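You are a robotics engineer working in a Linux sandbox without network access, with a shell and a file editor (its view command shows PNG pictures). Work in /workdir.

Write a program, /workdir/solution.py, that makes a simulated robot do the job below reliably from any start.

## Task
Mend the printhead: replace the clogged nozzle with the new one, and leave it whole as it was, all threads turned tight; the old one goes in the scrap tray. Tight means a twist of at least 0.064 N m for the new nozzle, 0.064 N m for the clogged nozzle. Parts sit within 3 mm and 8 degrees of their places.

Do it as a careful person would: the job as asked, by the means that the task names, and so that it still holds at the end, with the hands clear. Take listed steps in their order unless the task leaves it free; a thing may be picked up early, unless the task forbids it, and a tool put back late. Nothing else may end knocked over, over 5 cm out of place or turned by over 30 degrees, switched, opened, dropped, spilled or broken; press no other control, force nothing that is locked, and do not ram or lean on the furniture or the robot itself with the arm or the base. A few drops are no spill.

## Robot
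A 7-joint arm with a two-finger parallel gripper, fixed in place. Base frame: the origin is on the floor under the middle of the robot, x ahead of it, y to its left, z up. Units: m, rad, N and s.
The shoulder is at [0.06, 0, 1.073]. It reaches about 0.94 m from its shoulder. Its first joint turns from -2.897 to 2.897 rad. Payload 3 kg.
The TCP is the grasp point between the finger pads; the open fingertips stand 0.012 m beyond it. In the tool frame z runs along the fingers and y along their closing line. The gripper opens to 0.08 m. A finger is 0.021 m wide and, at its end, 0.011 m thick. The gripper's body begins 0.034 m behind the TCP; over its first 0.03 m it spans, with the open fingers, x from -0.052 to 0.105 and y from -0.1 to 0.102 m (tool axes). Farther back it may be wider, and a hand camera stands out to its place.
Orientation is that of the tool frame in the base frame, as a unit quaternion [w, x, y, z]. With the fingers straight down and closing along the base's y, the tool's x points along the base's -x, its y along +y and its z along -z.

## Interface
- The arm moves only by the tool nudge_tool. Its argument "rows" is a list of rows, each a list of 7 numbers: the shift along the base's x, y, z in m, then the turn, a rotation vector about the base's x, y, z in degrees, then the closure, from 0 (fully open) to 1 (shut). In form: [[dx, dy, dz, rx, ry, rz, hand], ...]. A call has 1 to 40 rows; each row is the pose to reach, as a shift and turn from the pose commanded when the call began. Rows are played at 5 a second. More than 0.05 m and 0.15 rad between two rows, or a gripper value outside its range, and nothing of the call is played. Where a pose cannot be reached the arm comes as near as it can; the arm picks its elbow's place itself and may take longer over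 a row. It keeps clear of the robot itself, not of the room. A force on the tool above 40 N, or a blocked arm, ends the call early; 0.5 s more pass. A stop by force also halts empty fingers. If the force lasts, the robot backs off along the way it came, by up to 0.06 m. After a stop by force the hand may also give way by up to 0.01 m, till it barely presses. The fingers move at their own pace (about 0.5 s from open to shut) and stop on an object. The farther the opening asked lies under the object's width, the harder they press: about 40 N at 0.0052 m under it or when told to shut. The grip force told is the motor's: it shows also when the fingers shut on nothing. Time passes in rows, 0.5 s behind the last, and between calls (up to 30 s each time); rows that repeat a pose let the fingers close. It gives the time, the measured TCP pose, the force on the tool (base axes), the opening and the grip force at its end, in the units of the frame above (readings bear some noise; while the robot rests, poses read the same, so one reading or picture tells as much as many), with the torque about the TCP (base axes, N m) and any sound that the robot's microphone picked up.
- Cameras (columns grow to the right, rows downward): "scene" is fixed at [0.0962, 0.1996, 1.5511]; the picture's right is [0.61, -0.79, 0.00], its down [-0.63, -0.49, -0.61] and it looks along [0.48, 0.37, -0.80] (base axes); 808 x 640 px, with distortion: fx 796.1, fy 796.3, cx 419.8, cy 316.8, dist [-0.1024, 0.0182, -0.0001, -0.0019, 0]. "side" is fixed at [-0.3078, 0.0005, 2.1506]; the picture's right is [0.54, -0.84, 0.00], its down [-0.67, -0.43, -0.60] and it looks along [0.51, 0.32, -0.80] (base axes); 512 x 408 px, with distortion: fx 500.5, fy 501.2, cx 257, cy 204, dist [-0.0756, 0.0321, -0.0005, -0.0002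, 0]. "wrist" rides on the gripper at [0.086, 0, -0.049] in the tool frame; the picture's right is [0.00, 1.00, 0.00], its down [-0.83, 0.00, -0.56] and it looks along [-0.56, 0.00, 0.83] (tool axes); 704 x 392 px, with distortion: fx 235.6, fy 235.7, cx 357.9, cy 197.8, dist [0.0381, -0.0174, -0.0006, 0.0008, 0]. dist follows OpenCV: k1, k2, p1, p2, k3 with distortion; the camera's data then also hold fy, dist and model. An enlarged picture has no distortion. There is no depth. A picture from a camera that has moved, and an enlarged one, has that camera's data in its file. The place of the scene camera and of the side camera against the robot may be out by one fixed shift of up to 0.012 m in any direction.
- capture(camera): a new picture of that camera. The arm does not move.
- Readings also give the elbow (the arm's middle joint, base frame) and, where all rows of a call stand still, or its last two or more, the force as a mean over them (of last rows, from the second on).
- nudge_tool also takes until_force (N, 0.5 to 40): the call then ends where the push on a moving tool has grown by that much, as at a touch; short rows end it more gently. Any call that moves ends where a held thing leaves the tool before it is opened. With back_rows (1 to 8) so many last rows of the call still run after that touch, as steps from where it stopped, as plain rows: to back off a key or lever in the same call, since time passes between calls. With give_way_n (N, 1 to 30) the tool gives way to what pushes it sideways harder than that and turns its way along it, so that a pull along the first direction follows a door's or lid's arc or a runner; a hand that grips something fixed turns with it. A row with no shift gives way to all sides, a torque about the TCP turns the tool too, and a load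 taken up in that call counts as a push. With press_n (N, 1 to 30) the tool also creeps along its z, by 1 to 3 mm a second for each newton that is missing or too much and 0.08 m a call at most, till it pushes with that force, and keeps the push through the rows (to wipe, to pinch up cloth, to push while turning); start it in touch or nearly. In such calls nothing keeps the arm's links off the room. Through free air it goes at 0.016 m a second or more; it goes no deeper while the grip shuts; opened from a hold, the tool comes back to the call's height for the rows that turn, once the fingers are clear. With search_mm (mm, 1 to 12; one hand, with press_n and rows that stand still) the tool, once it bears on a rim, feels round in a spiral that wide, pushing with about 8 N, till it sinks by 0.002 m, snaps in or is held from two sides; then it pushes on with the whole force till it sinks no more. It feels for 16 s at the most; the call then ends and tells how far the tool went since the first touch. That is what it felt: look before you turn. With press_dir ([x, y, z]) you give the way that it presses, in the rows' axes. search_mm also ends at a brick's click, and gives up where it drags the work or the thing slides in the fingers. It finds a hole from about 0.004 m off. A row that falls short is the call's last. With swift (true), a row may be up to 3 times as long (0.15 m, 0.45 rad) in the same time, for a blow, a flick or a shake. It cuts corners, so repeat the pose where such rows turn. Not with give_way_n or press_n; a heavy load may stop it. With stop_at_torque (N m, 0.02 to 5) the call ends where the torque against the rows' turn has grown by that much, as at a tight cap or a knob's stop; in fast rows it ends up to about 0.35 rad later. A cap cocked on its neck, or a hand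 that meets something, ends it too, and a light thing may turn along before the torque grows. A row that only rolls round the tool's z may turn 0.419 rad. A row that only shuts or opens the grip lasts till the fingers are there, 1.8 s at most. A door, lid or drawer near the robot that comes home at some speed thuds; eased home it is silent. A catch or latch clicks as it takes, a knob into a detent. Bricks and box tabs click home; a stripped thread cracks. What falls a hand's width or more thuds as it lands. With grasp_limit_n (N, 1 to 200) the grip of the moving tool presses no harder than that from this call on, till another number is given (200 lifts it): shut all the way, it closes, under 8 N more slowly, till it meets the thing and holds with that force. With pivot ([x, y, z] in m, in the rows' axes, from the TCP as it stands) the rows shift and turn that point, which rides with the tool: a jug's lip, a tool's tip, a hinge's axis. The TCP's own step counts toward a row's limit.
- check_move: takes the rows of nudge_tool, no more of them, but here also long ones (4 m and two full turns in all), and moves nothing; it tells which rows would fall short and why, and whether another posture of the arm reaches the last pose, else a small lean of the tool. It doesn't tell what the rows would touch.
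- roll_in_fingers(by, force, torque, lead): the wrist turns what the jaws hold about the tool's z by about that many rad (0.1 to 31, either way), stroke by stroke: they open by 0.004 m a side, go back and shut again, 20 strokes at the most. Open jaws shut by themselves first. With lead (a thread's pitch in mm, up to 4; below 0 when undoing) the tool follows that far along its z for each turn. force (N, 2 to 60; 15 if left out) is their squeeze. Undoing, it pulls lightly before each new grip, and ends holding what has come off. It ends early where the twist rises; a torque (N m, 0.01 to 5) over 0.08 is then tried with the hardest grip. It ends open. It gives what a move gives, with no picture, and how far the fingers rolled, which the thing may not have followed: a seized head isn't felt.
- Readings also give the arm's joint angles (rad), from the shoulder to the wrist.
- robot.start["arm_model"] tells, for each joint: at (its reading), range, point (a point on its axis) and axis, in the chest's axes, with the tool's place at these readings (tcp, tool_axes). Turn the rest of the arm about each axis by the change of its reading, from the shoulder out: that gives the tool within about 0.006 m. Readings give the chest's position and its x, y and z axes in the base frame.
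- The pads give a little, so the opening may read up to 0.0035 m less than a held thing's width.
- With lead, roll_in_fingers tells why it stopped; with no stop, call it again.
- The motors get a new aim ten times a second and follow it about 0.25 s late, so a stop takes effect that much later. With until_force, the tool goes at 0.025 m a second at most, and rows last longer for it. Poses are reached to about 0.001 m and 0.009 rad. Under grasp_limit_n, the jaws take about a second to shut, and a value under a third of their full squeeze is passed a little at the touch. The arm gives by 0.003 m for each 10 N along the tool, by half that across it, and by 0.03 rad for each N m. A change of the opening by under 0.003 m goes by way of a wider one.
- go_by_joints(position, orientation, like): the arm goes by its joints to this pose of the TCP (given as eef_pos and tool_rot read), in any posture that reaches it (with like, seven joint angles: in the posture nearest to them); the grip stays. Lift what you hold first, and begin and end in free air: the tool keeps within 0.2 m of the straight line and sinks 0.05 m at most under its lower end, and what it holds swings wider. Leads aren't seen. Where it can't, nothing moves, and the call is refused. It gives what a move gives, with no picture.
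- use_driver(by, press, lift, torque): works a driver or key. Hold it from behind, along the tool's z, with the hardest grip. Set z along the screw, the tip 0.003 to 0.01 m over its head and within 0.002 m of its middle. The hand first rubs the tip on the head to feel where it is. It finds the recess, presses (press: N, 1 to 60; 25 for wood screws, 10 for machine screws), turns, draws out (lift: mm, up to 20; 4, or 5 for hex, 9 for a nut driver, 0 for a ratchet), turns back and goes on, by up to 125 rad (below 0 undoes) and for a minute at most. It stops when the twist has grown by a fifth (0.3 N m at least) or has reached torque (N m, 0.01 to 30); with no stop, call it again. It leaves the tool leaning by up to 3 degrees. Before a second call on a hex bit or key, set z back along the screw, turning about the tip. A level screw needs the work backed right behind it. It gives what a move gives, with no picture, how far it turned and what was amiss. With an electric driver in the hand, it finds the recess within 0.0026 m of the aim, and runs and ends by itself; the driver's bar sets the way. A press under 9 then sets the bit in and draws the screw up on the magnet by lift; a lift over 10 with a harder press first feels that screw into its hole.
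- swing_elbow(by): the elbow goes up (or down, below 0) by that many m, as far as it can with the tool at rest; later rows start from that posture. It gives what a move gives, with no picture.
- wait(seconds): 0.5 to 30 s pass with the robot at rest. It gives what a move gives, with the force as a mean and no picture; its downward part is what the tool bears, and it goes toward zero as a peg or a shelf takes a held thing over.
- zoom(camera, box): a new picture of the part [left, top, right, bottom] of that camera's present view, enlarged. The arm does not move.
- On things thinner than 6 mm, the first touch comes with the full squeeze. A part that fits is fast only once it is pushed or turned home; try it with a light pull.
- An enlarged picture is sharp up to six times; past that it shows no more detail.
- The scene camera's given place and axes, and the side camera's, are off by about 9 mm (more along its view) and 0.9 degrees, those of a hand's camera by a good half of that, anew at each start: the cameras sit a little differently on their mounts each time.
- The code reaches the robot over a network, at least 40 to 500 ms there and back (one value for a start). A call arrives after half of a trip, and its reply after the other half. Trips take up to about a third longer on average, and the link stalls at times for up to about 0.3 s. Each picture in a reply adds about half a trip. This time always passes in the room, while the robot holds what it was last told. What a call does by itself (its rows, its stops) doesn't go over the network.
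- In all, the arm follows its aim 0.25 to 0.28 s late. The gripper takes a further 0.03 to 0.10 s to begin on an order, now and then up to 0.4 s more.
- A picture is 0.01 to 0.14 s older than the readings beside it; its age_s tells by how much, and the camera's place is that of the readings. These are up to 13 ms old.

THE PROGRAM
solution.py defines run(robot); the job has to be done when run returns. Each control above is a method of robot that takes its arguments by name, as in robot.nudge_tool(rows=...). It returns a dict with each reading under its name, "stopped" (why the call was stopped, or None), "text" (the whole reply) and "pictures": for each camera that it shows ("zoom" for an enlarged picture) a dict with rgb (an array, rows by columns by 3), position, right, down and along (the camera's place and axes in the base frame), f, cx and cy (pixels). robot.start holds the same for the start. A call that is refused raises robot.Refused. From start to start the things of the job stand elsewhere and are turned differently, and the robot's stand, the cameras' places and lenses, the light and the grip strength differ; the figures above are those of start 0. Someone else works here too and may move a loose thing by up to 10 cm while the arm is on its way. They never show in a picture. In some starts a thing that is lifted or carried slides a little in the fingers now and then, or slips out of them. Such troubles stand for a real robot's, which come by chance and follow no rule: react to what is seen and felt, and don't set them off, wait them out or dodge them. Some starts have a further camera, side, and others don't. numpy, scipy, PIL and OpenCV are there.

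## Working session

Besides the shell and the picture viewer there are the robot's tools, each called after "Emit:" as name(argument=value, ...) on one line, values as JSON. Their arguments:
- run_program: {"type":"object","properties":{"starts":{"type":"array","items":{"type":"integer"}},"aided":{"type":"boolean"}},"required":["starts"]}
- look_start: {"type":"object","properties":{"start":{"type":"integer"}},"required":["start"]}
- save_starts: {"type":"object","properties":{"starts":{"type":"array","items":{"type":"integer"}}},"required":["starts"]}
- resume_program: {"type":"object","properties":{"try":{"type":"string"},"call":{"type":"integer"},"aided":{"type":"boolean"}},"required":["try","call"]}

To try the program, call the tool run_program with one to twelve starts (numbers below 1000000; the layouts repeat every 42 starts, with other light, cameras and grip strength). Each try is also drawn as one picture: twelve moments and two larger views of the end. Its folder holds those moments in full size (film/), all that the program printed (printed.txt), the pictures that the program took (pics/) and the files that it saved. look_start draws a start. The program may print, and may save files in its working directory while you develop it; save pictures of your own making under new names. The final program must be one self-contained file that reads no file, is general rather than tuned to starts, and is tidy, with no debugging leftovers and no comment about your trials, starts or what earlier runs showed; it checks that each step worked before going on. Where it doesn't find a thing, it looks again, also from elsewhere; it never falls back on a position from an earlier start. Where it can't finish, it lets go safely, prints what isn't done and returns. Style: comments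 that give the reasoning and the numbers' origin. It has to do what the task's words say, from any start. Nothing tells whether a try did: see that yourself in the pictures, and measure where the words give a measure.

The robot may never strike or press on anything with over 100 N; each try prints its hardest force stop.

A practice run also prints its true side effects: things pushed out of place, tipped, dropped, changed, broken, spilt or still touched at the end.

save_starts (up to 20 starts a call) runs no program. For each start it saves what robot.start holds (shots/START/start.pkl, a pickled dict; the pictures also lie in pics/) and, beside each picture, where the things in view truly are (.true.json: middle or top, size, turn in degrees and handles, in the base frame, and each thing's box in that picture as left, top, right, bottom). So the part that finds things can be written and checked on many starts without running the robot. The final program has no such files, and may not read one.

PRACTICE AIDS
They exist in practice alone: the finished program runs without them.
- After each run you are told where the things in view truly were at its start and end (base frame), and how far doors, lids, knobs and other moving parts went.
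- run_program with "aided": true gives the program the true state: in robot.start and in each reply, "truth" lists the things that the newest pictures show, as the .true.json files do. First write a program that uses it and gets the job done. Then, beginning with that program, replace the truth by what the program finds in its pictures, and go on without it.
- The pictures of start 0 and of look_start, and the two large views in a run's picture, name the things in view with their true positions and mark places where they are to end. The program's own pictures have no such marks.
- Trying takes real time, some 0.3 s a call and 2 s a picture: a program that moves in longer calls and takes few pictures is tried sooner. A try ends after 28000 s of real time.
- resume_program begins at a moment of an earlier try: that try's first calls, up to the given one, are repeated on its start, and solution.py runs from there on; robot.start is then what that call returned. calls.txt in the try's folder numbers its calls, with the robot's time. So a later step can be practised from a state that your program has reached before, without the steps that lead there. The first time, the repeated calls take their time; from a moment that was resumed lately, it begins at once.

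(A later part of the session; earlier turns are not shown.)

View /tmp/ends2.png

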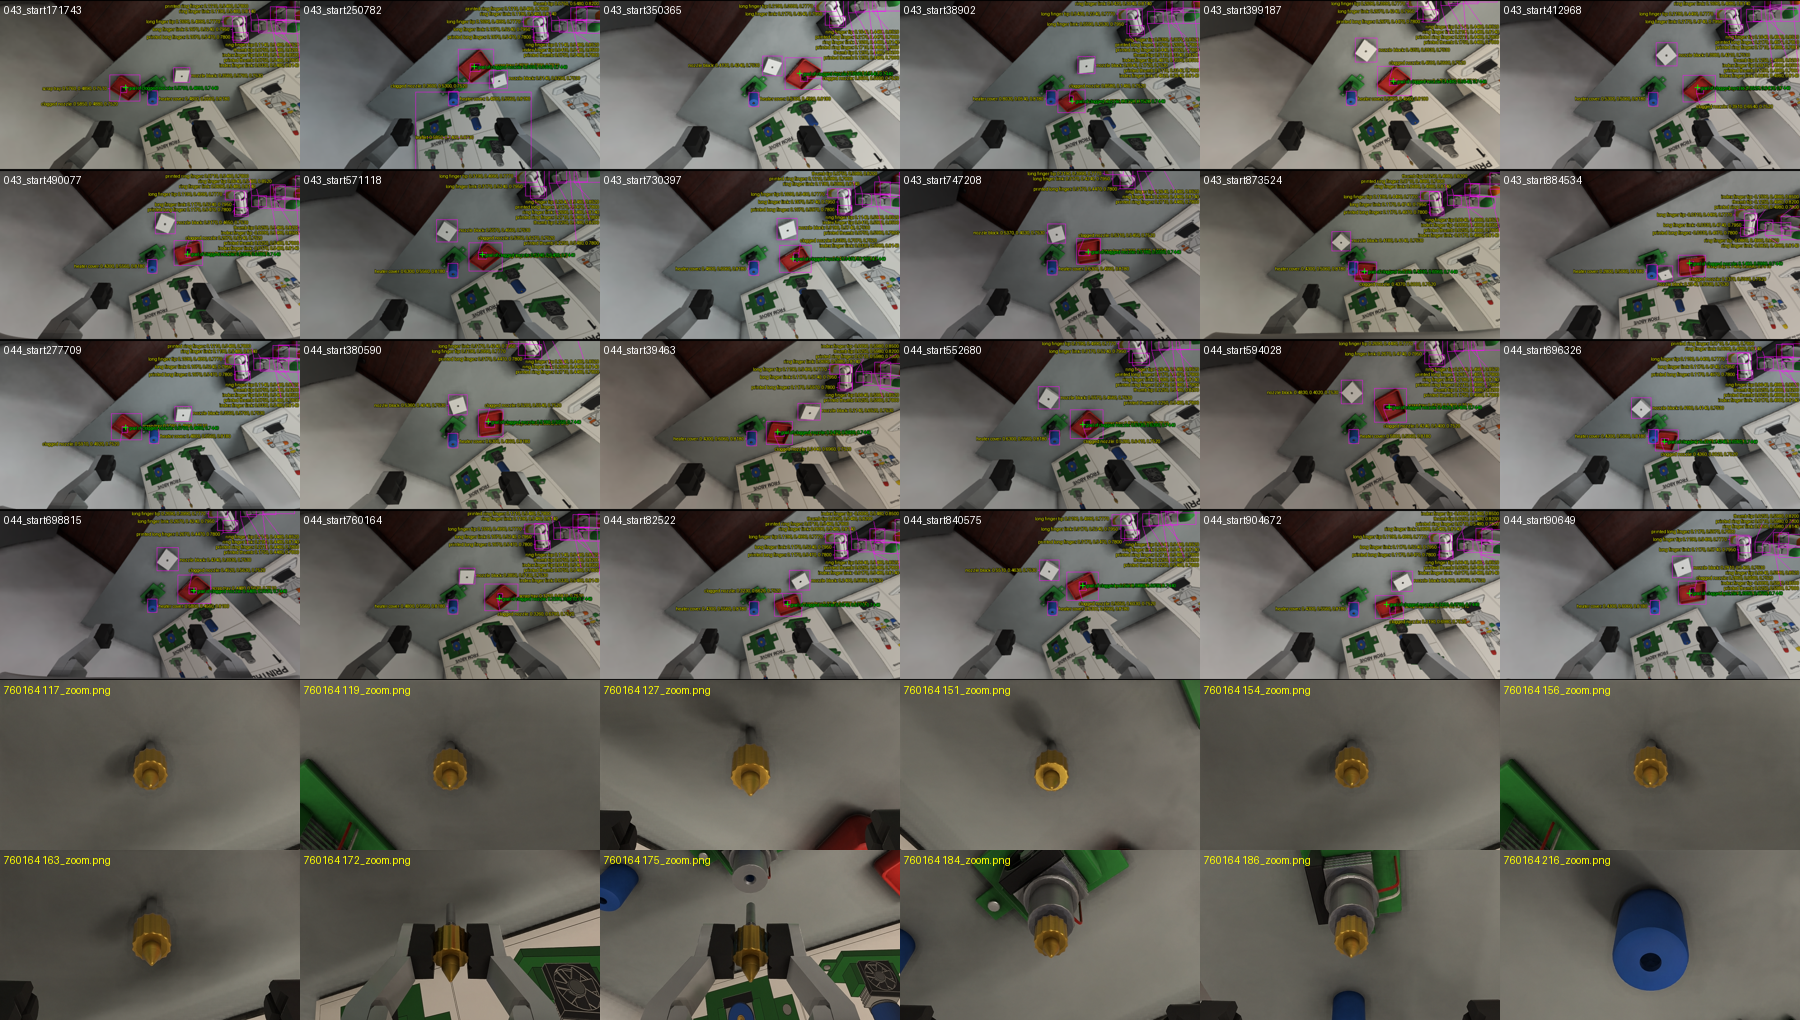

